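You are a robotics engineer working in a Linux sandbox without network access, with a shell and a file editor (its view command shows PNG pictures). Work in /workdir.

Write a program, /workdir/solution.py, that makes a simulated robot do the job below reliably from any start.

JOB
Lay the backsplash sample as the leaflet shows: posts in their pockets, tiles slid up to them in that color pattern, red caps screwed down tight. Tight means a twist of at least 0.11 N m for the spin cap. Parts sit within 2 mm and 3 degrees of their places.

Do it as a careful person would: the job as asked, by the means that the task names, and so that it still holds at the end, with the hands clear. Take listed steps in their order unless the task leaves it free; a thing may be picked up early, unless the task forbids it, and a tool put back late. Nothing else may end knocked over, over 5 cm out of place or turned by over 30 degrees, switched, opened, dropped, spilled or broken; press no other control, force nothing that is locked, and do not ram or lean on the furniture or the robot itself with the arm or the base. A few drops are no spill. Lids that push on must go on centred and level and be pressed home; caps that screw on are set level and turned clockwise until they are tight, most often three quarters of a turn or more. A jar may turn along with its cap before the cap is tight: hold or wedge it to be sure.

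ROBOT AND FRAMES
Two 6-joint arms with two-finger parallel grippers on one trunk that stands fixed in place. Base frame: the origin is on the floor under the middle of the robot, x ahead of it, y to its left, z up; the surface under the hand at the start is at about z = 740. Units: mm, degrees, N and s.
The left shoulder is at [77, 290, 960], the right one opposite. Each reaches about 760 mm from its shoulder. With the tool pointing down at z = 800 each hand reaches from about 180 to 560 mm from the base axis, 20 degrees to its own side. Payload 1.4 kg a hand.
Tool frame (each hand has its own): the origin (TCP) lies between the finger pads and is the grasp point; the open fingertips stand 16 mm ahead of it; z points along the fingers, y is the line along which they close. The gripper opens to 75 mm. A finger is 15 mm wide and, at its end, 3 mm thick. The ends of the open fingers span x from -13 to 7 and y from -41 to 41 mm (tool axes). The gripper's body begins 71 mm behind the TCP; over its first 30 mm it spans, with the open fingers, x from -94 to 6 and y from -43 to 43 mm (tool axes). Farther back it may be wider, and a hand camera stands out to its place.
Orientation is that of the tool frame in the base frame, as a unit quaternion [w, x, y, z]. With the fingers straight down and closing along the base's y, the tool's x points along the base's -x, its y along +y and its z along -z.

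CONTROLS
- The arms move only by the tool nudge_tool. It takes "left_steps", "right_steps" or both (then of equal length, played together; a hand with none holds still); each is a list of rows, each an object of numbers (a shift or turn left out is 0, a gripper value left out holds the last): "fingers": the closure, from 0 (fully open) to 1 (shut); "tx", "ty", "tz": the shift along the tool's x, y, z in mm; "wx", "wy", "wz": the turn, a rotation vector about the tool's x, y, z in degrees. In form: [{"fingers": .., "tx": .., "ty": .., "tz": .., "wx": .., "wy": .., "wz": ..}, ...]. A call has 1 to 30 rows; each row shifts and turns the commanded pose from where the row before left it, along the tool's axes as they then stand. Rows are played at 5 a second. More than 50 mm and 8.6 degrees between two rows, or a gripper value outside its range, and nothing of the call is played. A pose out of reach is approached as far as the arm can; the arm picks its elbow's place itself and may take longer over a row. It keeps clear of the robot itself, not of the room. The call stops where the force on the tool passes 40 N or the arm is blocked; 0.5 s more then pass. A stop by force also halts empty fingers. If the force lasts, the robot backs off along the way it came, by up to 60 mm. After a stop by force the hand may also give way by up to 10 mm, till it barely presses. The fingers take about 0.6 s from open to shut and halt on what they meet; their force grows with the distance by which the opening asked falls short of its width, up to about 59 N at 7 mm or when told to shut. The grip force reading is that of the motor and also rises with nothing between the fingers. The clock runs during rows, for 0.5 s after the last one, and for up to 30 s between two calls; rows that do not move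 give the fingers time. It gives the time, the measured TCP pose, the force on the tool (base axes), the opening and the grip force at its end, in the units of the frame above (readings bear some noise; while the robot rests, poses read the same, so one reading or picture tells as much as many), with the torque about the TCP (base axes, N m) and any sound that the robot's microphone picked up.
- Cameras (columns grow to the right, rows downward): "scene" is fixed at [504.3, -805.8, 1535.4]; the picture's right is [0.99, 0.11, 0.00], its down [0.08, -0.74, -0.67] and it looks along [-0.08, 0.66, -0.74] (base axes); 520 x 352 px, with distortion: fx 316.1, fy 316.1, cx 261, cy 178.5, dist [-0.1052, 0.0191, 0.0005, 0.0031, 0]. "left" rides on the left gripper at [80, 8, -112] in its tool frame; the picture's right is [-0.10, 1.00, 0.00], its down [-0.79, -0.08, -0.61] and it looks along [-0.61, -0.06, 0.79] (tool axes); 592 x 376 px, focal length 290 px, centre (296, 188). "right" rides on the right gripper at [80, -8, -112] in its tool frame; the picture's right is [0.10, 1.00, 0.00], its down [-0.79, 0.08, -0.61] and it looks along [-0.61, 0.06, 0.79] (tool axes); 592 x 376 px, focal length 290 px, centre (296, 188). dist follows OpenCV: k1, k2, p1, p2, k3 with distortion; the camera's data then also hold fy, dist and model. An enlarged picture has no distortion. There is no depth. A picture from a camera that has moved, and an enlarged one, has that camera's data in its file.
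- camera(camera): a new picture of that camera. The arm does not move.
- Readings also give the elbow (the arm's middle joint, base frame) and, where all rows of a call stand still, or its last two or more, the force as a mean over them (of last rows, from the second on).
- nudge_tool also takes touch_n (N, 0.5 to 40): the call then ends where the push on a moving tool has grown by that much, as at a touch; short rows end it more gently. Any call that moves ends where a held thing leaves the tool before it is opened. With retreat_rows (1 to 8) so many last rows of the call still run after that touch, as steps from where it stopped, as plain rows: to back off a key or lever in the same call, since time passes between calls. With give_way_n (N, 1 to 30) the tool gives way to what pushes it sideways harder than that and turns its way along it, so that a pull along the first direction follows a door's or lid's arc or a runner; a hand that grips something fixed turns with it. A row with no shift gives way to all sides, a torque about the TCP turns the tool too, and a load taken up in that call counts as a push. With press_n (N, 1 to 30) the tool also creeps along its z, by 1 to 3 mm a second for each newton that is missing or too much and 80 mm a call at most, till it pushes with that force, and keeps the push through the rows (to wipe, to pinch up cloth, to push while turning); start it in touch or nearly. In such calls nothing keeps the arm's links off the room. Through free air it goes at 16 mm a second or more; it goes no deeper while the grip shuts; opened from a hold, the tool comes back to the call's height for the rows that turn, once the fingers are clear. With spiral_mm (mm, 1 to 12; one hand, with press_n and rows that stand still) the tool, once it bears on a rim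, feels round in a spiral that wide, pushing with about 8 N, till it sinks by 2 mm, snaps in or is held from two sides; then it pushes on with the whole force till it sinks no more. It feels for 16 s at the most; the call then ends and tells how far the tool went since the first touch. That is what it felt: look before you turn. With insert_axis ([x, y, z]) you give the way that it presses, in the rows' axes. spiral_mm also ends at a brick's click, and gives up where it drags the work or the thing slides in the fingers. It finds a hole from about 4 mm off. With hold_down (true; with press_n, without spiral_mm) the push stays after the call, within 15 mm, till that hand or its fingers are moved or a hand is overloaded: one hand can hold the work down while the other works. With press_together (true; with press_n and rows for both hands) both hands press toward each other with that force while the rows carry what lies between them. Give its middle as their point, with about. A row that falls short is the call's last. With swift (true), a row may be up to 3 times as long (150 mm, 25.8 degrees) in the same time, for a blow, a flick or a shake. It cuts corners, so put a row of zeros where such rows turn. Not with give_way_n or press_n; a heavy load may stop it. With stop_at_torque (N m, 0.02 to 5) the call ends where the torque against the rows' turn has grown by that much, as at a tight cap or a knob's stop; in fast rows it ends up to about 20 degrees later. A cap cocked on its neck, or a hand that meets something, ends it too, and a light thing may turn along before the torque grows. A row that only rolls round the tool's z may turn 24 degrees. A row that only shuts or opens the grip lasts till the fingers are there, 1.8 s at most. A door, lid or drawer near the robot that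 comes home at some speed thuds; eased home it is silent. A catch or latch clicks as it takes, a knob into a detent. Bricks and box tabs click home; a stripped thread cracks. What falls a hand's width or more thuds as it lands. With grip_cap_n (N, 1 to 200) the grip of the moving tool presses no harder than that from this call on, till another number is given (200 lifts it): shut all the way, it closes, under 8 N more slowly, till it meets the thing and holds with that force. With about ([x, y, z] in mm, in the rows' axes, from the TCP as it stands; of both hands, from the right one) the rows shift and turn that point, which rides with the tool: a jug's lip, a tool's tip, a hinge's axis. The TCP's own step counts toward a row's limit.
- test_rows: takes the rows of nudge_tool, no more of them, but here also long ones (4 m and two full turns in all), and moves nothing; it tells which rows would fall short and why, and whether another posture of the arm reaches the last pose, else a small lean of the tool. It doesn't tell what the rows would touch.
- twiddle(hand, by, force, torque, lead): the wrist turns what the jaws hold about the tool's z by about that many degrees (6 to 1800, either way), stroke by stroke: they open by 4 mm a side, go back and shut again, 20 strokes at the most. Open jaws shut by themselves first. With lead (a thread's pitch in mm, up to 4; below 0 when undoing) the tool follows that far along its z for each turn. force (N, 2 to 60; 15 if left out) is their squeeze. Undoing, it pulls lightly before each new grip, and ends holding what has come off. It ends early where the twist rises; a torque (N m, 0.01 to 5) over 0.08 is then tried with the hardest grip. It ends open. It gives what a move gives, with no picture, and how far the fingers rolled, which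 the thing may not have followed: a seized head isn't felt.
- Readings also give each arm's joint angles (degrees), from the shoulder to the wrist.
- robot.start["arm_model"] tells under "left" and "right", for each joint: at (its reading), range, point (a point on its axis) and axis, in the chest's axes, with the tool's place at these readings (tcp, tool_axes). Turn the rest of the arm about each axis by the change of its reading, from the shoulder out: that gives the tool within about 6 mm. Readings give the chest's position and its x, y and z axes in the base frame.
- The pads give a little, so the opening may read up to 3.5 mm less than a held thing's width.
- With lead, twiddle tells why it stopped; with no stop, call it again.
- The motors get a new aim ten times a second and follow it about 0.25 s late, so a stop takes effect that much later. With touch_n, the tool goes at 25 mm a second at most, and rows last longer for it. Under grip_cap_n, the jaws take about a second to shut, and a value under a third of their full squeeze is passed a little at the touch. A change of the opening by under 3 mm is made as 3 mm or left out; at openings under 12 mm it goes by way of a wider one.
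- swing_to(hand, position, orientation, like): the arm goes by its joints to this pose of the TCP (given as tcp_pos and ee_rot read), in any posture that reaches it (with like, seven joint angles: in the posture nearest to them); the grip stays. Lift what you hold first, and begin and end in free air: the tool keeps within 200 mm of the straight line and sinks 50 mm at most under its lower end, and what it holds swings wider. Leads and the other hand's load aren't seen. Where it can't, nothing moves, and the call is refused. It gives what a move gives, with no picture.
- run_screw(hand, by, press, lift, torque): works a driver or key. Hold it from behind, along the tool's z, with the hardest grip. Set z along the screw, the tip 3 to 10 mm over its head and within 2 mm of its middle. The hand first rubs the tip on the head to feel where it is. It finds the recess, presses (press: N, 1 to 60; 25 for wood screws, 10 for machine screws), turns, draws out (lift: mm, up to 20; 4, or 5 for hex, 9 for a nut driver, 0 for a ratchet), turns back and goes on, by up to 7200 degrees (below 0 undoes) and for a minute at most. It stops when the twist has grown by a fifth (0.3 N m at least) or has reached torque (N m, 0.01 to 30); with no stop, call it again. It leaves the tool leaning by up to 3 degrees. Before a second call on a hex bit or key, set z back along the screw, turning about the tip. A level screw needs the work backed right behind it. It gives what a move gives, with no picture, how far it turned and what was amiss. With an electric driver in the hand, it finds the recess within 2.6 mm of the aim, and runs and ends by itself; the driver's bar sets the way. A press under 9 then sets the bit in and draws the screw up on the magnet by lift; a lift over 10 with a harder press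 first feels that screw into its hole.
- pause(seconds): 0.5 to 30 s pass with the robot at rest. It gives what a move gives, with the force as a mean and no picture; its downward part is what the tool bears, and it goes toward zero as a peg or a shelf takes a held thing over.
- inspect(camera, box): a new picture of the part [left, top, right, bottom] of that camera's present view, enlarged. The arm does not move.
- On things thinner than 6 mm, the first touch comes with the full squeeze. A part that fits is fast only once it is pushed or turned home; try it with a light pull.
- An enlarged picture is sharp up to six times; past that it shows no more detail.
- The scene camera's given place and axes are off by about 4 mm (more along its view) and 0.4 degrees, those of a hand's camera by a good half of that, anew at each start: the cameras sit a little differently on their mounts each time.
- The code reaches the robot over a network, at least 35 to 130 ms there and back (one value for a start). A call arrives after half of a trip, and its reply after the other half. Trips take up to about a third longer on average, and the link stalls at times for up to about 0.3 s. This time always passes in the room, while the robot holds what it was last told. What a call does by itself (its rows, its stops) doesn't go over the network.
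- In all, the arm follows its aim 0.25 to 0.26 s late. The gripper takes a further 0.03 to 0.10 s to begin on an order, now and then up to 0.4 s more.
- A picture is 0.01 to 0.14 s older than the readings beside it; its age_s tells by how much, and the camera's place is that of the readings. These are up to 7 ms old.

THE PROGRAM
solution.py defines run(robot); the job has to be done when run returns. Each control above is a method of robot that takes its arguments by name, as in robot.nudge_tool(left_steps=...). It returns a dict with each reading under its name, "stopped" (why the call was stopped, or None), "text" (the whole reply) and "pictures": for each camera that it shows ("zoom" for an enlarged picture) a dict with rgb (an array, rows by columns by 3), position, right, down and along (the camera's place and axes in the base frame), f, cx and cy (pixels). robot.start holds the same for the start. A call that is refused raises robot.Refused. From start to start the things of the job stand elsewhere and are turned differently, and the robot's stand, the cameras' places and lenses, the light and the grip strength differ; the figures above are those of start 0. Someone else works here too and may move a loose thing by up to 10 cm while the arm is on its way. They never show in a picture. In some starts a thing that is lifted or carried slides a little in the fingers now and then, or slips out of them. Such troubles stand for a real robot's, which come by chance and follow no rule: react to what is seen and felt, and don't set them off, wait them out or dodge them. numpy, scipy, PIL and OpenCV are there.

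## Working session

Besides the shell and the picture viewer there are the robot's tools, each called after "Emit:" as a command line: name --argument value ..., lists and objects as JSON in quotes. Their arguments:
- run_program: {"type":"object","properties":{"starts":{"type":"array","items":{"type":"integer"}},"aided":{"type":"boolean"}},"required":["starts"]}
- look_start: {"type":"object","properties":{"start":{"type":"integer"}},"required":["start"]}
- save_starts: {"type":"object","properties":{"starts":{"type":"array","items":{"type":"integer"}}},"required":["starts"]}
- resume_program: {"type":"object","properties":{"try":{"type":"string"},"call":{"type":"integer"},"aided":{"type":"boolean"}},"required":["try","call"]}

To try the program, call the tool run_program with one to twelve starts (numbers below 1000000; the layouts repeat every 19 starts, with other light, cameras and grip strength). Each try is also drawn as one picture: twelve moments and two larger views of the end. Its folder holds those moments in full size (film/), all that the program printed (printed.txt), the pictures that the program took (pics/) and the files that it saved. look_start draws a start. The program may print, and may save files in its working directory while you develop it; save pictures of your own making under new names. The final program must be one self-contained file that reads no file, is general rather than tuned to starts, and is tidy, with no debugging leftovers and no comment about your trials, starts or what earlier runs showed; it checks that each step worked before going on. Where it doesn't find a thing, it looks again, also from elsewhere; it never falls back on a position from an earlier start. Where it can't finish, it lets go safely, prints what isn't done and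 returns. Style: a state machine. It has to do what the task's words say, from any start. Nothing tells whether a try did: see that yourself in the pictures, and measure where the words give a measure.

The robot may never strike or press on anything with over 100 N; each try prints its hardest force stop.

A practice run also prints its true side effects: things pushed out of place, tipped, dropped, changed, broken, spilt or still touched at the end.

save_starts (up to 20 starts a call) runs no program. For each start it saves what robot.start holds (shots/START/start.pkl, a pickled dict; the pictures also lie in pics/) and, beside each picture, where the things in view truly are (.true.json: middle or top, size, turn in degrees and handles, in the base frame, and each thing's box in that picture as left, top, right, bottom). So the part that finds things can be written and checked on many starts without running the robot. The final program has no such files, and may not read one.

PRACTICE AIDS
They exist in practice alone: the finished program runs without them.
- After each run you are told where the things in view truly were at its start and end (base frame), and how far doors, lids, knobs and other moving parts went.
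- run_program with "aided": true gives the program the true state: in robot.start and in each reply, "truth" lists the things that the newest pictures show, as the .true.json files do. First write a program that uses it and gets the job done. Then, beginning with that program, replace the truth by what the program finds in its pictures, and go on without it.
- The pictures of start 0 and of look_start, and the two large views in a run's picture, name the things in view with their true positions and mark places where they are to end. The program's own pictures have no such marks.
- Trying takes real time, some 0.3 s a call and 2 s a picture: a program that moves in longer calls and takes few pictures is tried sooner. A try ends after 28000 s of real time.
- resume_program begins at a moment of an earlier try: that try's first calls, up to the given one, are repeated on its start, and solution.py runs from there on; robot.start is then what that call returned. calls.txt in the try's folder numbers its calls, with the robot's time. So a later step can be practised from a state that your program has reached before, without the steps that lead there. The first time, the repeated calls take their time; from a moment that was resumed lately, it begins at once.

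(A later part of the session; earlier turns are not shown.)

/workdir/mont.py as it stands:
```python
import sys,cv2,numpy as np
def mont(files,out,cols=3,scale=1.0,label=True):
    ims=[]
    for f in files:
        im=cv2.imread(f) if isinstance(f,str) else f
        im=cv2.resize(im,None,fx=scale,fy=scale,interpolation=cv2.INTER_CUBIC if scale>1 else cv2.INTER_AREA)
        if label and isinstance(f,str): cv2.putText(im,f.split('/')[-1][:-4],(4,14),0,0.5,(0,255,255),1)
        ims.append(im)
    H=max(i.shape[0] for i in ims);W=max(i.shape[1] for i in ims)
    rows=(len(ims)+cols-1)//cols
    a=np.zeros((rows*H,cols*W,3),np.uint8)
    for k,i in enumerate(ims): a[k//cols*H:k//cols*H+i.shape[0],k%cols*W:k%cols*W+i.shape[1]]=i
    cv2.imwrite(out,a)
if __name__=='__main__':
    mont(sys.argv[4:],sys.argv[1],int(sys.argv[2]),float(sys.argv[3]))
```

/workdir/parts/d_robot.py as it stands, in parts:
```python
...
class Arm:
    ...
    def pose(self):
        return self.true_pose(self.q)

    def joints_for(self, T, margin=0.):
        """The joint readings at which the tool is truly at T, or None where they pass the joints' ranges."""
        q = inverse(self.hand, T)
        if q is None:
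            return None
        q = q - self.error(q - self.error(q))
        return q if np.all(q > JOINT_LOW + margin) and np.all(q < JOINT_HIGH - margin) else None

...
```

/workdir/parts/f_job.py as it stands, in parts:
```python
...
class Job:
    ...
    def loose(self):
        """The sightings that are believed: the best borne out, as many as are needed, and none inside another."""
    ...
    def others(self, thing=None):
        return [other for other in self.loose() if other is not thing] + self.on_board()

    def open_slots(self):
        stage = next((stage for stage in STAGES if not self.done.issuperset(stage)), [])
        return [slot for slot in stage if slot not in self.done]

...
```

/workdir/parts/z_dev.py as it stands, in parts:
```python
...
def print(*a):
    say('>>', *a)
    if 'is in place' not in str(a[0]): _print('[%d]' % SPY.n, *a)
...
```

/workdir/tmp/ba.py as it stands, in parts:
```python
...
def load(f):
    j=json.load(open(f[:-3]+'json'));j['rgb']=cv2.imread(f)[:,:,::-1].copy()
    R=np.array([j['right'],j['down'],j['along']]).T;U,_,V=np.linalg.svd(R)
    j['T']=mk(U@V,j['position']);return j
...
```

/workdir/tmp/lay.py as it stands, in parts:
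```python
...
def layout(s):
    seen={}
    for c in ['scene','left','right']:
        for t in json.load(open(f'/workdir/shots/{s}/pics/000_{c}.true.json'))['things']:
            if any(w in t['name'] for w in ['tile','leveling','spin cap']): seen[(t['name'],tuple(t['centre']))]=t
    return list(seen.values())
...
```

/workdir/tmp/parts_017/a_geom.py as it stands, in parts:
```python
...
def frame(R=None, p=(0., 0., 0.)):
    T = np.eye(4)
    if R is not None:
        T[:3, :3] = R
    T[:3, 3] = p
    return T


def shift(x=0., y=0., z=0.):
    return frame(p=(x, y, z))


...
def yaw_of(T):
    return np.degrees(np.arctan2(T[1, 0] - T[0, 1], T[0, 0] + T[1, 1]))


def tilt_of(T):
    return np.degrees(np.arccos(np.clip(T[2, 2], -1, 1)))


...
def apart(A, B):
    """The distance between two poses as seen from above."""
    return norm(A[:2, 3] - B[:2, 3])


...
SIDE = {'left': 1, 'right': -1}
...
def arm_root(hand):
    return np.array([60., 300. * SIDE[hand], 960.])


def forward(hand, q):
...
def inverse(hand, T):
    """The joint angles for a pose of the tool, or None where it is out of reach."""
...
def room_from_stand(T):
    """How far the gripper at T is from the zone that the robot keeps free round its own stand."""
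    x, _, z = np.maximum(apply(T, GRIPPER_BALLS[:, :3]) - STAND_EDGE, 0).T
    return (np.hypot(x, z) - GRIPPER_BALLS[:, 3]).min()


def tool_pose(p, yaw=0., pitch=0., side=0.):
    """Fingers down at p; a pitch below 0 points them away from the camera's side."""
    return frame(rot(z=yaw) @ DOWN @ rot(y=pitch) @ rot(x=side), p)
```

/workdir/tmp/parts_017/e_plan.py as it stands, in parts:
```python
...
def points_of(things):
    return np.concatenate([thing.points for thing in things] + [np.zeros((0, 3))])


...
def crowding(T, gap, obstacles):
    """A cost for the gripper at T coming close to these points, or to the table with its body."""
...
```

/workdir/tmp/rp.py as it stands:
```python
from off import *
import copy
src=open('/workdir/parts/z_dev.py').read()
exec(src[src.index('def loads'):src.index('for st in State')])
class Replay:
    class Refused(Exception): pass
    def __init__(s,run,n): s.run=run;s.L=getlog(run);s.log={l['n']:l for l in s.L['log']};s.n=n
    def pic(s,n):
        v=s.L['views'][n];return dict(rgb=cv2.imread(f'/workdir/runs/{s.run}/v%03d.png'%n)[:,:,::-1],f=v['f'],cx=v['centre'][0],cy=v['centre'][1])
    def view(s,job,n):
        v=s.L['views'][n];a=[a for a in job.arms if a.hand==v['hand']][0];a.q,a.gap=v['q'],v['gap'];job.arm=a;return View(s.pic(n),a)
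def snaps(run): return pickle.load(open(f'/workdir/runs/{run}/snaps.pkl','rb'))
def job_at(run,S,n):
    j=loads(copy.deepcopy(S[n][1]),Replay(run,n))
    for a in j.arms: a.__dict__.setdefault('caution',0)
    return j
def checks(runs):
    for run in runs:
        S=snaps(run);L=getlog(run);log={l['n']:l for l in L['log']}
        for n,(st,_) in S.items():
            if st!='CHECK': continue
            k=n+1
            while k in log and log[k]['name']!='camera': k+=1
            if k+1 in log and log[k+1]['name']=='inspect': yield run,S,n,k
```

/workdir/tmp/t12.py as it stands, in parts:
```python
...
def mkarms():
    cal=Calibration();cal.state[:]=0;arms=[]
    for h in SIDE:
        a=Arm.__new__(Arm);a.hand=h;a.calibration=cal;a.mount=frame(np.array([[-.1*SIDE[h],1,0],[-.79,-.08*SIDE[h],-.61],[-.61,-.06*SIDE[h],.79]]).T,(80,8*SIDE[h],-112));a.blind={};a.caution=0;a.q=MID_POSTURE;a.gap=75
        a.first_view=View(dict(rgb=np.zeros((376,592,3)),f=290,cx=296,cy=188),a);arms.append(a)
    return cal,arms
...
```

```bash
cd /workdir/tmp; cat lay.py; python3 - <<'E'
from off import *
from lay import layout
for s in (1,3,14):
    print(s,[(t['name'][:9],*np.int32(t['centre'][:2]).tolist(),int(t['yaw'])) for t in layout(s) if t['name'] in('leveling post','spin cap') or 'board' in t['name']])
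P=[t['centre'] for s in range(19) for t in layout(s) if t['name'] in('leveling post','spin cap')]
print(sorted(np.int32(P)[:,:2].tolist())[:14])
from t12 import mkarms
cal,arms=mkarms()
for h,p in((0,(238,227)),(0,(197,212)),(0,(192,213)),(1,(212,-433)),(1,(232,-427))):
    a=arms[h]
    for yaw in(0,45,90,135,180,-45,-90,-135):
        T=tool_pose((*p,775),yaw);q=a.joints_for(T,6)
        print(p,yaw,None if q is None else (q.round(0).tolist(),round(room_from_stand(forward(a.hand,q))),round(apart(T@a.mount,frame(p=arm_root(a.hand))))),inverse(a.hand,T).round(0) if q is None else '')
E
```

```text
import sys,json
sys.path.insert(0,'/workdir/src')
from kin0 import *
def layout(s):
    seen={}
    for c in ['scene','left','right']:
        for t in json.load(open(f'/workdir/shots/{s}/pics/000_{c}.true.json'))['things']:
            if any(w in t['name'] for w in ['tile','leveling','spin cap']): seen[(t['name'],tuple(t['centre']))]=t
    return list(seen.values())
def margin(h,T):
    q=ik(h,T)
    if q is None: return -99
    lo=LO.copy();lo[2]=22
    return min((q-lo).min(),(HI-q).min())
1 [('tile back', 384, -96, -98), ('leveling ', 307, 226, -152), ('leveling ', 354, -456, -149), ('spin cap', 238, 227, -111), ('spin cap', 416, -453, -112), ('right til', 421, -535, -79), ('left tile', 395, 205, -90)]
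3 [('tile back', 317, -153, 99), ('leveling ', 407, -393, -155), ('spin cap', 303, 233, 152), ('spin cap', 418, -582, 149), ('left tile', 344, 197, -99), ('right til', 384, -487, -96)]
14 [('tile back', 374, -35, 93), ('leveling ', 367, 338, -16), ('leveling ', 232, -427, -168), ('spin cap', 314, 380, -173), ('spin cap', 360, -436, -36), ('right til', 392, -352, -85), ('left tile', 417, 352, -120)]
[[232, -427], [237, -476], [237, 257], [238, 227], [239, -483], [270, 337], [276, -530], [281, -377], [283, -566], [290, -367], [290, 91], [293, 198], [302, 287], [303, 233]]
(238, 227) 0 ([-18.0, 14.0, 143.0, 23.0, -0.0, 18.0], 18, 118) 
(238, 227) 45 ([-11.0, 10.0, 148.0, 22.0, -0.0, 56.0], 28, 170) 
(238, 227) 90 ([-9.0, 4.0, 155.0, 21.0, -0.0, 99.0], 10, 229) 
(238, 227) 135 None [-16.  -2. 162.  20.  -0. 151.]
(238, 227) 180 None [ -29.   -2.  162.   20.   -0. -151.]
(238, 227) -45 ([-26.0, 14.0, 143.0, 23.0, -0.0, -19.0], 28, 128) 
(238, 227) -90 ([-33.0, 10.0, 148.0, 22.0, -0.0, -57.0], 10, 186) 
(238, 227) -135 ([-35.0, 4.0, 156.0, 21.0, -0.0, -100.0], -29, 241) 
(197, 212) 0 ([-26.0, 8.0, 151.0, 21.0, -0.0, 26.0], 15, 98) 
(197, 212) 45 ([-19.0, 3.0, 156.0, 21.0, -0.0, 64.0], -9, 158) 
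(197, 212) 90 ([-18.0, -4.0, 163.0, 21.0, -0.0, 108.0], -31, 212) 
(197, 212) 135 None [-28. -10. 168.  22.  -0. 163.]
(197, 212) 180 None [ -43.   -8.  167.   21.   -0. -137.]
(197, 212) -45 ([-35.0, 9.0, 150.0, 22.0, -0.0, -10.0], -9, 90) 
(197, 212) -90 ([-44.0, 6.0, 153.0, 21.0, -0.0, -46.0], -31, 145) 
(197, 212) -135 ([-48.0, -1.0, 160.0, 20.0, -0.0, -87.0], -38, 203) 
(192, 213) 0 ([-26.0, 7.0, 152.0, 21.0, -0.0, 26.0], 10, 95) 
(192, 213) 45 ([-19.0, 2.0, 157.0, 20.0, -0.0, 64.0], -14, 155) 
(192, 213) 90 ([-18.0, -5.0, 164.0, 21.0, -0.0, 108.0], -36, 208) 
(192, 213) 135 None [-29. -12. 169.  23.  -0. 164.]
(192, 213) 180 None [ -45.   -9.  168.   22.   -0. -135.]
(192, 213) -45 ([-36.0, 8.0, 151.0, 21.0, -0.0, -9.0], -14, 85) 
(192, 213) -90 ([-45.0, 5.0, 154.0, 21.0, -0.0, -45.0], -36, 140) 
(192, 213) -135 ([-49.0, -1.0, 161.0, 20.0, -0.0, -86.0], -43, 198) 
(212, -433) 0 ([-34.0, 14.0, 142.0, 23.0, -0.0, 34.0], 17, 158) 
(212, -433) 45 ([-29.0, 9.0, 149.0, 22.0, -0.0, 74.0], 6, 220) 
(212, -433) 90 None [-30.   3. 156.  21.  -0. 120.]
(212, -433) 135 None [-40.  -1. 160.  20.  -0. 175.]
(212, -433) 180 None [ -51.    2.  157.   20.   -0. -129.]
(212, -433) -45 ([-42.0, 16.0, 140.0, 24.0, -0.0, -3.0], 6, 122) 
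(212, -433) -90 ([-49.0, 13.0, 143.0, 23.0, -0.0, -41.0], -16, 153) 
(212, -433) -135 ([-54.0, 8.0, 150.0, 22.0, -0.0, -81.0], -29, 215) 
(232, -427) 0 ([-30.0, 16.0, 139.0, 25.0, -0.0, 30.0], 17, 163) 
(232, -427) 45 ([-25.0, 12.0, 145.0, 23.0, -0.0, 70.0], 25, 225) 
(232, -427) 90 None [-26.   6. 153.  21.  -0. 116.]
(232, -427) 135 None [-34.   2. 158.  20.  -0. 169.]
(232, -427) 180 None [ -45.    4.  155.   21.   -0. -135.]
(232, -427) -45 ([-38.0, 17.0, 137.0, 25.0, -0.0, -7.0], 25, 134) 
(232, -427) -90 ([-45.0, 15.0, 141.0, 24.0, -0.0, -45.0], 4, 171) 
(232, -427) -135 ([-48.0, 10.0, 148.0, 22.0, -0.0, -87.0], -29, 232) 
```

```bash
cd /workdir/tmp; cat > t22.py <<'E'
from rp import *
for run,n in(('022_start20',458),('022_start22',47),('022_start33',46)):
    S=snaps(run);k=max(k for k in S if k<=n and S[k][0]!='zz');j=job_at(run,S,k);sl=j.open_slots()[0];th=[t for t in j.loose() if t.kind==sl.kind][0]
    print(run,k,S[k][0],sl,th.pose[:3,3],yaw_of(th.pose),tilt_of(th.pose),[a.caution for a in j.arms])
    a=j.arms[th.pose[1,3]<0 and 1 or 0]
    for yaw in(-45,-25,0,25,45,70):
      for pitch in (0,15):
        T=tool_pose(th.pose[:3,3]+(0,0,28),yaw,pitch);q=a.joints_for(T,6)
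        print('  ',yaw,pitch,None if q is None else (q.round(0).tolist(),forward(a.hand,q)[:3,3].round(0).tolist(),round(room_from_stand(forward(a.hand,q))),round(apart(T@a.mount,frame(p=arm_root(a.hand)))),crowding(T,32,points_of(j.others(th)))))
E
python3 t22.py; grep -rn "130" /workdir/tmp/*.py /workdir/exp/*.py | cut -c1-170 | head; ls /workdir/exp
```

```text
022_start20 458 PLAN left cap [255.95 227.23 746.87] 36.36496638184167 13.216990793010039 [0.0, 0.0]
   -45 0 ([-22.0, 16.0, 140.0, 27.0, -1.0, -17.0], [240.0, 237.0, 777.0], 35, 148, 0.0)
   -45 15 ([-25.0, 28.0, 127.0, 43.0, 3.0, -13.0], [240.0, 238.0, 781.0], 44, 173, 0.0)
   -25 0 ([-19.0, 16.0, 140.0, 27.0, -1.0, -0.0], [241.0, 235.0, 777.0], 29, 133, 0.0)
   -25 15 ([-19.0, 29.0, 125.0, 44.0, -0.0, 0.0], [241.0, 236.0, 781.0], 54, 164, 0.0)
   0 0 ([-14.0, 16.0, 140.0, 27.0, -1.0, 20.0], [242.0, 234.0, 777.0], 28, 134, 0.0)
   0 15 ([-12.0, 29.0, 126.0, 43.0, -5.0, 18.0], [242.0, 234.0, 782.0], 62, 162, 0.0)
   25 0 ([-10.0, 14.0, 142.0, 26.0, -1.0, 41.0], [244.0, 234.0, 777.0], 33, 155, 0.0)
   25 15 ([-5.0, 26.0, 131.0, 40.0, -9.0, 35.0], [244.0, 232.0, 781.0], 51, 171, 0.0)
   45 0 ([-8.0, 13.0, 145.0, 26.0, -1.0, 59.0], [244.0, 234.0, 777.0], 38, 181, 0.0)
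   45 15 ([0.0, 23.0, 136.0, 35.0, -12.0, 50.0], [245.0, 232.0, 780.0], 44, 185, 0.0)
   70 0 ([-6.0, 10.0, 149.0, 25.0, -1.0, 82.0], [245.0, 234.0, 776.0], 26, 214, 0.0)
   70 15 ([5.0, 17.0, 145.0, 27.0, -15.0, 71.0], [247.0, 232.0, 779.0], 31, 205, 0.0)
022_start22 47 PLAN left post [192.88 214.14 751.26] 173.55405619771528 3.9536206056415097 [0.0, 0.0]
   -45 0 ([-36.0, 6.0, 151.0, 21.0, -0.0, -12.0], [192.0, 212.0, 778.0], -16, 87, 0.0)
   -45 15 ([-38.0, 21.0, 138.0, 35.0, 2.0, -10.0], [192.0, 212.0, 778.0], -8, 115, 0.0)
   -25 0 ([-32.0, 6.0, 151.0, 21.0, -0.0, 4.0], [192.0, 213.0, 778.0], -5, 81, 0.0)
   -25 15 ([-31.0, 21.0, 138.0, 36.0, -2.0, 3.0], [192.0, 213.0, 778.0], 0, 111, 0.0)
   0 0 ([-27.0, 5.0, 152.0, 21.0, -0.0, 24.0], [191.0, 213.0, 778.0], 7, 97, 0.0)
   0 15 ([-22.0, 20.0, 140.0, 34.0, -6.0, 18.0], [191.0, 213.0, 778.0], 12, 117, 0.0)
   25 0 ([-22.0, 3.0, 155.0, 21.0, -0.0, 44.0], [190.0, 213.0, 778.0], -4, 128, 0.0)
   25 15 ([-14.0, 16.0, 145.0, 30.0, -10.0, 35.0], [190.0, 213.0, 779.0], 1, 133, 0.0)
   45 0 ([-19.0, 1.0, 158.0, 21.0, -0.0, 61.0], [189.0, 213.0, 778.0], -16, 155, 0.0)
   45 15 ([-8.0, 12.0, 151.0, 25.0, -13.0, 49.0], [190.0, 212.0, 779.0], -8, 149, 0.0)
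   70 0 ([-17.0, -3.0, 162.0, 21.0, -0.0, 85.0], [189.0, 213.0, 778.0], -30, 186, 0.0)
   70 15 ([-2.0, 5.0, 160.0, 19.0, -15.0, 69.0], [189.0, 212.0, 779.0], -25, 169, 0.0)
022_start33 46 PLAN left post [ 212.74 -432.99  750.55] -168.87372700425433 9.330369434786565 [0.0, 0.0]
   -45 0 ([-40.0, 15.0, 139.0, 22.0, -0.0, -1.0], [229.0, -443.0, 777.0], 15, 122, 0.0)
   -45 15 ([-41.0, 29.0, 125.0, 38.0, 1.0, -0.0], [227.0, -442.0, 773.0], 29, 154, 0.0)
   -25 0 ([-37.0, 15.0, 140.0, 21.0, -0.0, 16.0], [230.0, -443.0, 777.0], 13, 131, 0.0)
   -25 15 ([-35.0, 28.0, 126.0, 37.0, -3.0, 13.0], [228.0, -441.0, 773.0], 37, 160, 0.0)
   0 0 ([-33.0, 14.0, 142.0, 21.0, -0.0, 37.0], [231.0, -442.0, 778.0], 15, 159, 0.0)
   0 15 ([-28.0, 26.0, 129.0, 34.0, -8.0, 31.0], [230.0, -440.0, 774.0], 38, 175, 0.0)
   25 0 ([-29.0, 11.0, 145.0, 20.0, -0.0, 58.0], [233.0, -440.0, 779.0], 18, 193, 0.0)
   25 15 ([-21.0, 22.0, 136.0, 29.0, -12.0, 49.0], [232.0, -438.0, 776.0], 40, 196, 0.0)
   45 0 ([-28.0, 9.0, 148.0, 19.0, -0.0, 77.0], [234.0, -439.0, 779.0], 22, 220, 0.0)
   45 15 ([-17.0, 17.0, 143.0, 23.0, -14.0, 66.0], [233.0, -437.0, 778.0], 31, 213, 0.0)
   70 0 ([-27.0, 5.0, 152.0, 19.0, -0.0, 102.0], [234.0, -438.0, 781.0], 9, 250, 0.0)
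   70 15 ([-15.0, 10.0, 154.0, 14.0, -16.0, 89.0], [234.0, -436.0, 781.0], 14, 232, 0.0)
body.py
fine.py
fine2.py
```

```bash
cd /workdir; cat exp/body.py; ls runs | tr '\n' ' '; for r in runs/016*; do ls $r; tail -c 600 $r/printed.txt; done
```

```text
import pickle
def run(robot):
    cal=Calibration(); out=[]
    rng=np.random.default_rng(int(abs(robot.start['left_tcp_pos'][0])*10))
    for hand in ('right','left'):
        arm=Arm(robot,hand,cal); arm.settle(); s=SIDE[hand]
        n=0
        while n<(450 if hand=='right' else 150):
            x,y=rng.uniform(170,340),rng.uniform(-170,330)*s
            yaw=rng.uniform(-180,180); pitch=rng.choice([0,0,rng.uniform(-30,25)]); side=rng.choice([0,0,rng.uniform(-30,30)])
            z=rng.uniform(760,840)
            T=tool_pose((x,y,z),yaw,pitch,side)
            A=shift(90,0,0)@T
            ok=lambda P:(q:=inverse(hand,P)) is not None and np.all(q>JOINT_LOW+3) and np.all(q<JOINT_HIGH-3)
            if not(ok(T) and ok(A)): continue
            n+=1
            q0=inverse(hand,arm.aim); q1=inverse(hand,shift(z=40)@A)
            if q1 is None: continue
            poses=[arm.aim]+[forward(hand,q0+(q1-q0)*k/4) for k in (1,2,3,4)]+[shift(d,0,0)@T for d in np.linspace(90,0,16)]
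            rows=[dict(zip(('tx','ty','tz','wx','wy','wz'),map(float,twist(inv(P)@Q)))) for P,Q in zip(poses,poses[1:])]
            try: r=robot.test_rows(**{hand+'_steps':rows}); t=r['text']
            except robot.Refused as e: t='REF '+str(e)
            out.append((hand,poses[1:],t))
            if n<4: print(t[:600])
    pickle.dump(out,open('body.pkl','wb'))
002_start1 003_start0 004_start0 005_start0 006_start0 006_start19 007_start0 008_start0 009_start1 009_start11 009_start14 009_start15 009_start16 009_start2 009_start3 009_start4 009_start5 009_start7 009_start8 009_start9 010_start0 010_start1 010_start12 010_start6 011_start0 012_start0 013_start0 014_start0 015_start0 015_start12 015_start2 015_start6 016_start0 016_start1 016_start2 016_start3 017_start10 017_start17 017_start4 017_start9 018_start10 018_start4 019_start10 019_start4 020_start10 020_start4 021_start10 021_start4 022_start20 022_start22 022_start24 022_start26 022_start27 022_start30 022_start32 022_start33 body.pkl
calls.txt
film
film.png
pics
printed.txt
solution.py
every row is in reach
every row is in reach
every row is in reach
every row is in reach
every row is in reach
left hand would fall short: row 13, 14, 15, 16, 17, 18, 19, 20 (row 13: the arm would meet the robot's body; short by 7.0 mm and 0.0 degrees; no clear posture reaches the last pose from here)
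body.pkl
calls.txt
film
film.png
pics
printed.txt
solution.py
every row is in reach
right hand would fall short: row 4, 5, 6, 7, 8, 9, 10, 11, 12, 13, 14, 15, 16, 17, 18, 19, 20 (row 4: the arm would meet the robot's body; short by 37.0 mm and 6.0 degrees; no clear posture reaches the last pose from here)
every row is in reach
left hand would fall short: row 14, 15, 16, 17, 18, 19, 20 (row 14: the arm would meet the robot's body; short by 7.0 mm and 0.0 degrees; no clear posture reaches the last pose from here)
every row is in reach
every row is in reach
body.pkl
calls.txt
film
film.png
pics
printed.txt
solution.py
every row is in reach
every row is in reach
every row is in reach
every row is in reach
every row is in reach
left hand would fall short: row 5, 6, 7, 8, 9, 10, 11, 12, 13, 14, 15, 16, 17, 18, 19, 20 (row 5: the arm would meet the robot's body; short by 16.0 mm and 0.0 degrees; no clear posture reaches the last pose from here; it does with the tool turned by [4.0, 14.0, 0.0] degrees about the base axes)
body.pkl
calls.txt
film
film.png
pics
printed.txt
solution.py
 the last pose)
right hand would fall short: row 11, 12, 13, 14, 15, 16, 17, 18, 19, 20 (row 11: the arm would meet the robot's body; short by 4.0 mm and 0.0 degrees; no clear posture reaches the last pose from here; it does with the tool turned by [-9.0, 11.0, -4.0] degrees about the base axes)
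every row is in reach
every row is in reach
left hand would fall short: row 16, 17, 18, 19, 20 (row 16: the arm would meet the robot's body; short by 3.0 mm and 0.0 degrees; no clear posture reaches the last pose from here; it does with the tool turned by [14.0, -3.0, 4.0] degrees about the base axes)
```

```bash
cd /workdir/tmp; python3 - <<'E'
from off import *
import re
D=[]
for r in glob.glob('../runs/016*'):
    for hand,poses,t in pickle.load(open(r+'/body.pkl','rb')):
        m=re.search(r'\(row (\d+): ([^;]*);',t);first=int(m[1]) if m else 99
        if m and ('body' not in m[2] or first<6): continue
        for k,T in enumerate(poses[4:],5):
            if k>first: break
            D.append((T[1,3]*SIDE[hand],room_from_stand(T),apart(T@shift(80,0,-112),frame(p=arm_root(hand))),k==first,T[0,3],T[2,3]))
D=np.array(D)
print('camera dist bins with room>8')
for lo,hi in((0,70),(70,90),(90,110),(110,130),(130,170),(170,500)):
    m=(D[:,2]>lo)&(D[:,2]<=hi)&(D[:,1]>8);print(lo,hi,m.sum(),D[m,3].sum())
print('fail rate by y and room')
for lo,hi in((-170,0),(0,100),(100,180),(180,240),(240,340)):
    print(lo,hi,[(int(m.sum()),int(D[m,3].sum())) for a,b in((-60,-20),(-20,-10),(-10,-5),(-5,0),(0,5),(5,10),(10,20)) for m in[(D[:,0]>lo)&(D[:,0]<=hi)&(D[:,1]>a)&(D[:,1]<=b)]])
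m=(D[:,1]>5)&(D[:,3]>0);print(D[m].round(0))
E
```

```text
camera dist bins with room>8
0 70 6 0.0
70 90 71 11.0
90 110 191 0.0
110 130 399 0.0
130 170 1774 0.0
170 500 24784 0.0
fail rate by y and room
-170 0 [(0, 0), (2, 2), (18, 16), (82, 62), (116, 24), (142, 1), (316, 0)]
0 100 [(0, 0), (0, 0), (19, 18), (84, 63), (128, 24), (153, 1), (302, 0)]
100 180 [(0, 0), (1, 1), (13, 13), (77, 59), (110, 24), (161, 1), (351, 0)]
180 240 [(0, 0), (0, 0), (14, 14), (60, 47), (112, 26), (127, 1), (261, 0)]
240 340 [(0, 0), (0, 0), (26, 26), (96, 72), (168, 40), (171, 2), (412, 3)]
[[290.  24.  79.   1. 205. 806.]
 [243.  19.  80.   1. 209. 812.]
 [268.  38.  84.   1. 220. 838.]
 [321.  13.  83.   1. 213. 816.]
 [283.  22.  75.   1. 208. 798.]
 [227.  33.  82.   1. 230. 830.]
 [308.  33.  80.   1. 218. 837.]
 [-25.   6. 360.   1. 234. 806.]
 [166.   6. 265.   1. 269. 789.]
 [324.   7.  84.   1. 204. 823.]
 [  6.   6. 344.   1. 295. 808.]
 [190.   7. 181.   1. 265. 761.]
 [293.  33.  86.   1. 219. 838.]
 [305.  25.  76.   1. 211. 821.]
 [312.  19.  74.   1. 202. 814.]
 [302.   8.  63.   1. 197. 768.]
 [330.  32.  88.   1. 223. 826.]]
```

```bash
cd /workdir; ls; wc -l parts/*; cat build.sh; cat parts/a_geom.py parts/b_shapes.py
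```

```text
__pycache__
build.sh
exp
mont.py
parts
pics
runs
shots
solution.py
src
start0
tmp
  173 parts/a_geom.py
  111 parts/b_shapes.py
  283 parts/c_vision.py
  265 parts/d_robot.py
  321 parts/e_plan.py
  467 parts/f_job.py
  131 parts/z_dev.py
 1751 total
#!/bin/bash
# ./build.sh [final]
cd /workdir; cat parts/a_geom.py parts/b_shapes.py parts/c_vision.py parts/d_robot.py parts/e_plan.py parts/f_job.py > solution.py
if [ "$1" != final ]; then cat parts/z_dev.py "$@" >> solution.py; fi
python3 -m py_compile solution.py
"""Lays the backsplash sample: posts into their pockets, tiles slid up to them, caps screwed down.

Units are mm, degrees, N and s. A pose is a 4 x 4 matrix; unless said otherwise it is in the base frame.
"""
import itertools
from collections import Counter
from dataclasses import dataclass
from enum import Enum, auto
from functools import lru_cache

import cv2
import numpy as np
from scipy.ndimage import gaussian_filter1d
from scipy.spatial import ConvexHull
from scipy.spatial.transform import Rotation

# ---------------------------------------------------------------- geometry

UP = np.array([0., 0., 1.])
DOWN = np.diag([-1., 1., -1.])


def rot(x=0., y=0., z=0.):
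    """The matrix of a rotation vector."""
    return cv2.Rodrigues(np.radians([float(x), float(y), float(z)]))[0]


def rotvec(R):
    return Rotation.from_matrix(R).as_rotvec(degrees=True)


def frame(R=None, p=(0., 0., 0.)):
    T = np.eye(4)
    if R is not None:
        T[:3, :3] = R
    T[:3, 3] = p
    return T


def shift(x=0., y=0., z=0.):
    return frame(p=(x, y, z))


def turn(x=0., y=0., z=0.):
    return frame(rot(x, y, z))


def flat(x, y, z, yaw):
    """The pose of a thing that lies level."""
    return frame(rot(z=yaw), (x, y, z))


def about(point, T):
    """The turn T, made about this point."""
    return shift(*point) @ T @ shift(*-np.asarray(point, float))


def inv(T):
    return frame(T[:3, :3].T, -T[:3, :3].T @ T[:3, 3])


def apply(T, points):
    return np.asarray(points, float) @ T[:3, :3].T + T[:3, 3]


def twist(T):
    """A pose as its shift and rotation vector."""
    return np.r_[T[:3, 3], rotvec(T[:3, :3])]


def untwist(x):
    return frame(rot(*x[3:]), x[:3])


def yaw_of(T):
    return np.degrees(np.arctan2(T[1, 0] - T[0, 1], T[0, 0] + T[1, 1]))


def tilt_of(T):
    return np.degrees(np.arccos(np.clip(T[2, 2], -1, 1)))


def levelled(T, z):
    return flat(T[0, 3], T[1, 3], z, yaw_of(T))


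def wrap(angle, period=360.):
    return (angle + period / 2) % period - period / 2


def norm(v):
    return np.linalg.norm(v, axis=-1)


def apart(A, B):
    """The distance between two poses as seen from above."""
    return norm(A[:2, 3] - B[:2, 3])


def rectangle(length, width, z, x=0., y=0.):
    return np.array([[x + i * length / 2, y + j * width / 2, z] for i, j in ((-1, -1), (1, -1), (1, 1), (-1, 1))])


def circle(radius, z, count=32):
    a = np.arange(count) * 2 * np.pi / count
    return np.c_[radius * np.cos(a), radius * np.sin(a), np.full(count, float(z))]


def block(length, width, low, high):
    return np.r_[rectangle(length, width, low), rectangle(length, width, high)]


def drum(radius, low, high):
    return np.r_[circle(radius, low), circle(radius, high)]


# ---------------------------------------------------------------- kinematics

SIDE = {'left': 1, 'right': -1}
UPPER_ARM, FOREARM, WRIST_DROP, HAND = 264., (245., 0., 60.), 74., (44., 0., 166.3)
JOINT_LOW = np.array([-148., -88., 24., -88., -88., -118.])
JOINT_HIGH = np.array([148., 118., 175., 88., 88., 118.])
STAND_EDGE = (145., 0., 853.)
GRIPPER_BALLS = np.array([(x, side * y, z, radius) for side in (-1, 1) for x, y, z, radius in
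                          ((-83, 53, -64, 29), (-20, 26, -56, 57), (-4, 27, -8, 39), (82, 0, -129, 34))], float)


def arm_root(hand):
    return np.array([60., 300. * SIDE[hand], 960.])


def forward(hand, q):
    R = rot(z=q[0])
    p = arm_root(hand) + R @ (20., 0., 0.)
    R = R @ rot(y=q[1])
    p = p + R @ (0., 0., UPPER_ARM)
    R = R @ rot(y=q[2] - 90)
    p = p + R @ FOREARM
    R = R @ rot(y=q[3] - 90)
    p = p + R @ (0., 0., -WRIST_DROP)
    R = R @ rot(x=q[4]) @ rot(z=q[5]) @ DOWN
    return frame(R, p + R @ HAND)


def inverse(hand, T):
    """The joint angles for a pose of the tool, or None where it is out of reach."""
    wrist = T[:3, 3] - T[:3, :3] @ HAND - arm_root(hand)
    swing = np.degrees(np.arctan2(wrist[1], wrist[0]))
    back = rot(z=-swing)
    M = back @ T[:3, :3] @ DOWN
    pitch, side, roll = np.degrees([np.arctan2(M[0, 2], M[2, 2]), np.arcsin(np.clip(-M[1, 2], -1, 1)),
                                    np.arctan2(M[1, 0], M[1, 1])])
    x, _, z = back @ wrist + rot(y=pitch) @ (0., 0., WRIST_DROP) - (20., 0., 0.)
    forearm = np.hypot(FOREARM[0], FOREARM[2])
    cosine = (x * x + z * z - UPPER_ARM ** 2 - forearm ** 2) / (2 * UPPER_ARM * forearm)
    if abs(cosine) > 1:
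        return None
    bend = np.arccos(cosine)
    lift = np.degrees(np.arctan2(x, z) - np.arctan2(forearm * np.sin(bend), UPPER_ARM + forearm * np.cos(bend)))
    elbow = np.degrees(bend + np.arctan2(FOREARM[2], FOREARM[0]))
    return np.array([swing, lift, elbow, pitch + 180 - lift - elbow, side, roll])


def room_from_stand(T):
    """How far the gripper at T is from the zone that the robot keeps free round its own stand."""
    x, _, z = np.maximum(apply(T, GRIPPER_BALLS[:, :3]) - STAND_EDGE, 0).T
    return (np.hypot(x, z) - GRIPPER_BALLS[:, 3]).min()


def tool_pose(p, yaw=0., pitch=0., side=0.):
    """Fingers down at p; a pitch below 0 points them away from the camera's side."""
    return frame(rot(z=yaw) @ DOWN @ rot(y=pitch) @ rot(x=side), p)


# ---------------------------------------------------------------- what the things look like

TABLE, BOARD_TOP = 740., 754.
BOARD_SIZE = (370., 200.)
PITCH = 76.4
TILE_WIDTH, TILE_HEIGHT, GLAZE = 50., 8., 2.5
POCKET, POCKET_DEPTH = (35.4, 45.4), 3.5
FOOT, FOOT_HEIGHT, STEM_RADIUS, POST_HEIGHT = (34., 44.), 3., 4.5, 35.5
FLANGE_RADIUS, KNOB_RADIUS, BORE_RADIUS, CAP_HEIGHT = 19., 12.6, 5., 29.
FINGERTIP = 16.3


def share(rgb, weights):
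    return rgb @ np.float32(weights) / (rgb.sum(-1) + 24)


def red(rgb):
    return 2.5 * np.clip(share(rgb, (1, -2, 1)), 0.05, 0.33)


def green(rgb):
    return 5 * share(rgb, (-1, 1, 0))


def blue(rgb):
    return 2 * share(rgb, (-1, 0, 1))


def yellow(rgb):
    return 3 * np.minimum(share(rgb, (1, 0, -1)), share(rgb, (0, 1.25, -1.25)))


def pale(rgb):
    return rgb[..., 2] / (rgb[..., 2].mean(-1, keepdims=True) + 25)


def dark(rgb):
    return -np.log(rgb.mean(-1) + 25)


def hollow(rgb):
    return -np.log(rgb[..., 0] + 25)


@dataclass
class Contour:
    """A line to look for: the tone is higher inside a face or a solid, left of an edge, or along a ridge."""
    form: str
    vertices: np.ndarray
    tone: object
    wall: float = 0.


@dataclass
class Shape:
    """A thing's contours and convex solids, in a frame on the middle of its underside (the board's: its top)."""
    contours: list
    solids: list
    spacing: float
    size: tuple


def tile_shape(length, tone):
    glaze = block(length - 0.5, TILE_WIDTH - 0.5, TILE_HEIGHT - GLAZE, TILE_HEIGHT - 0.3)
    return Shape([Contour('solid', glaze, tone)], [block(length, TILE_WIDTH, 0, TILE_HEIGHT)], 3., (length, TILE_WIDTH))


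def rib(a, b):
    return Contour('ridge', np.array([[*a, 2.], [*b, 2.]]), yellow)


def board_shape():
    contours = [rib((-54, 0), (54, 0)), rib((0, 5), (0, 60)), Contour('face', rectangle(*BOARD_SIZE, 0), pale)]
    for s in (-1, 1):
        contours += [rib((s * 2 * PITCH, -60), (s * 2 * PITCH, -5)), rib((s * 2 * PITCH, 5), (s * 2 * PITCH, 60)),
                     rib((s * PITCH, -28), (s * PITCH, -60)), rib((s * 99, 0), (s * 147, 0)),
                     Contour('face', rectangle(*POCKET, 0, x=s * PITCH), dark)]
    return Shape(contours, [], 4., BOARD_SIZE)


SHAPES = {
    'board': board_shape(),
    'post': Shape([Contour('face', rectangle(FOOT[0] - 0.4, FOOT[1] - 0.4, FOOT_HEIGHT), pale, wall=FOOT_HEIGHT)],
                  [block(*FOOT, 0, FOOT_HEIGHT), drum(STEM_RADIUS + 0.5, FOOT_HEIGHT, POST_HEIGHT)], 1.5, FOOT),
    'cap': Shape([Contour('solid', drum(FLANGE_RADIUS, 0, 3), red),
                  Contour('solid', drum(KNOB_RADIUS, 8, CAP_HEIGHT), red),
                  Contour('face', circle(BORE_RADIUS, CAP_HEIGHT), hollow)],
                 [drum(FLANGE_RADIUS, 0, 3), drum(KNOB_RADIUS, 3, CAP_HEIGHT)], 1.5, (38., 38.)),
    'green long tile': tile_shape(150., green),
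    'white long tile': tile_shape(150., pale),
    'white half tile': tile_shape(74., pale),
    'blue half tile': tile_shape(74., blue),
}


def finger_shape(gap):
    """The outline of the two fingers as the hand's camera sees it, in the tool frame."""
    line = np.array([(4.06, 26.2, -50), (4.84, 8.63, -10.6), (5.86, 2.36, 16), (4.91, 0, 16), (-6.74, 0, 14.3),
                     (-20.75, 0, -6), (-38.84, 0, -35)]) + (0, gap / 2, 0)
    return Shape([Contour('edge', line, dark), Contour('edge', line[::-1] * (1, -1, 1), dark)], [], 1., (0., 0.))


def gripper_solids(gap):
    """Convex pieces, in the tool frame, that together cover the gripper."""
    tip = [(6, 0, 16.2), (6, 2.5, 16.2), (-7, 0, 14.5), (-7, 3, 14.5)]
    knee = [(5, 0, -10.6), (5, 8.7, -10.6), (-24, 0, -10.6), (-24, 5, -10.6)]
    root = [(5, 0, -69), (4.2, 26.5, -50), (4.2, 26.5, -69), (-50, 0, -42), (-50, 10, -50), (-60, 0, -69), (-60, 20, -69)]
    fingers = [(np.array(piece) + (0, gap / 2, 0)) * (1, s, 1) for s in (-1, 1) for piece in (tip + knee, knee + root)]
    return fingers + [block(100, 92, -100, -69) + (-44, 0, 0)]
```

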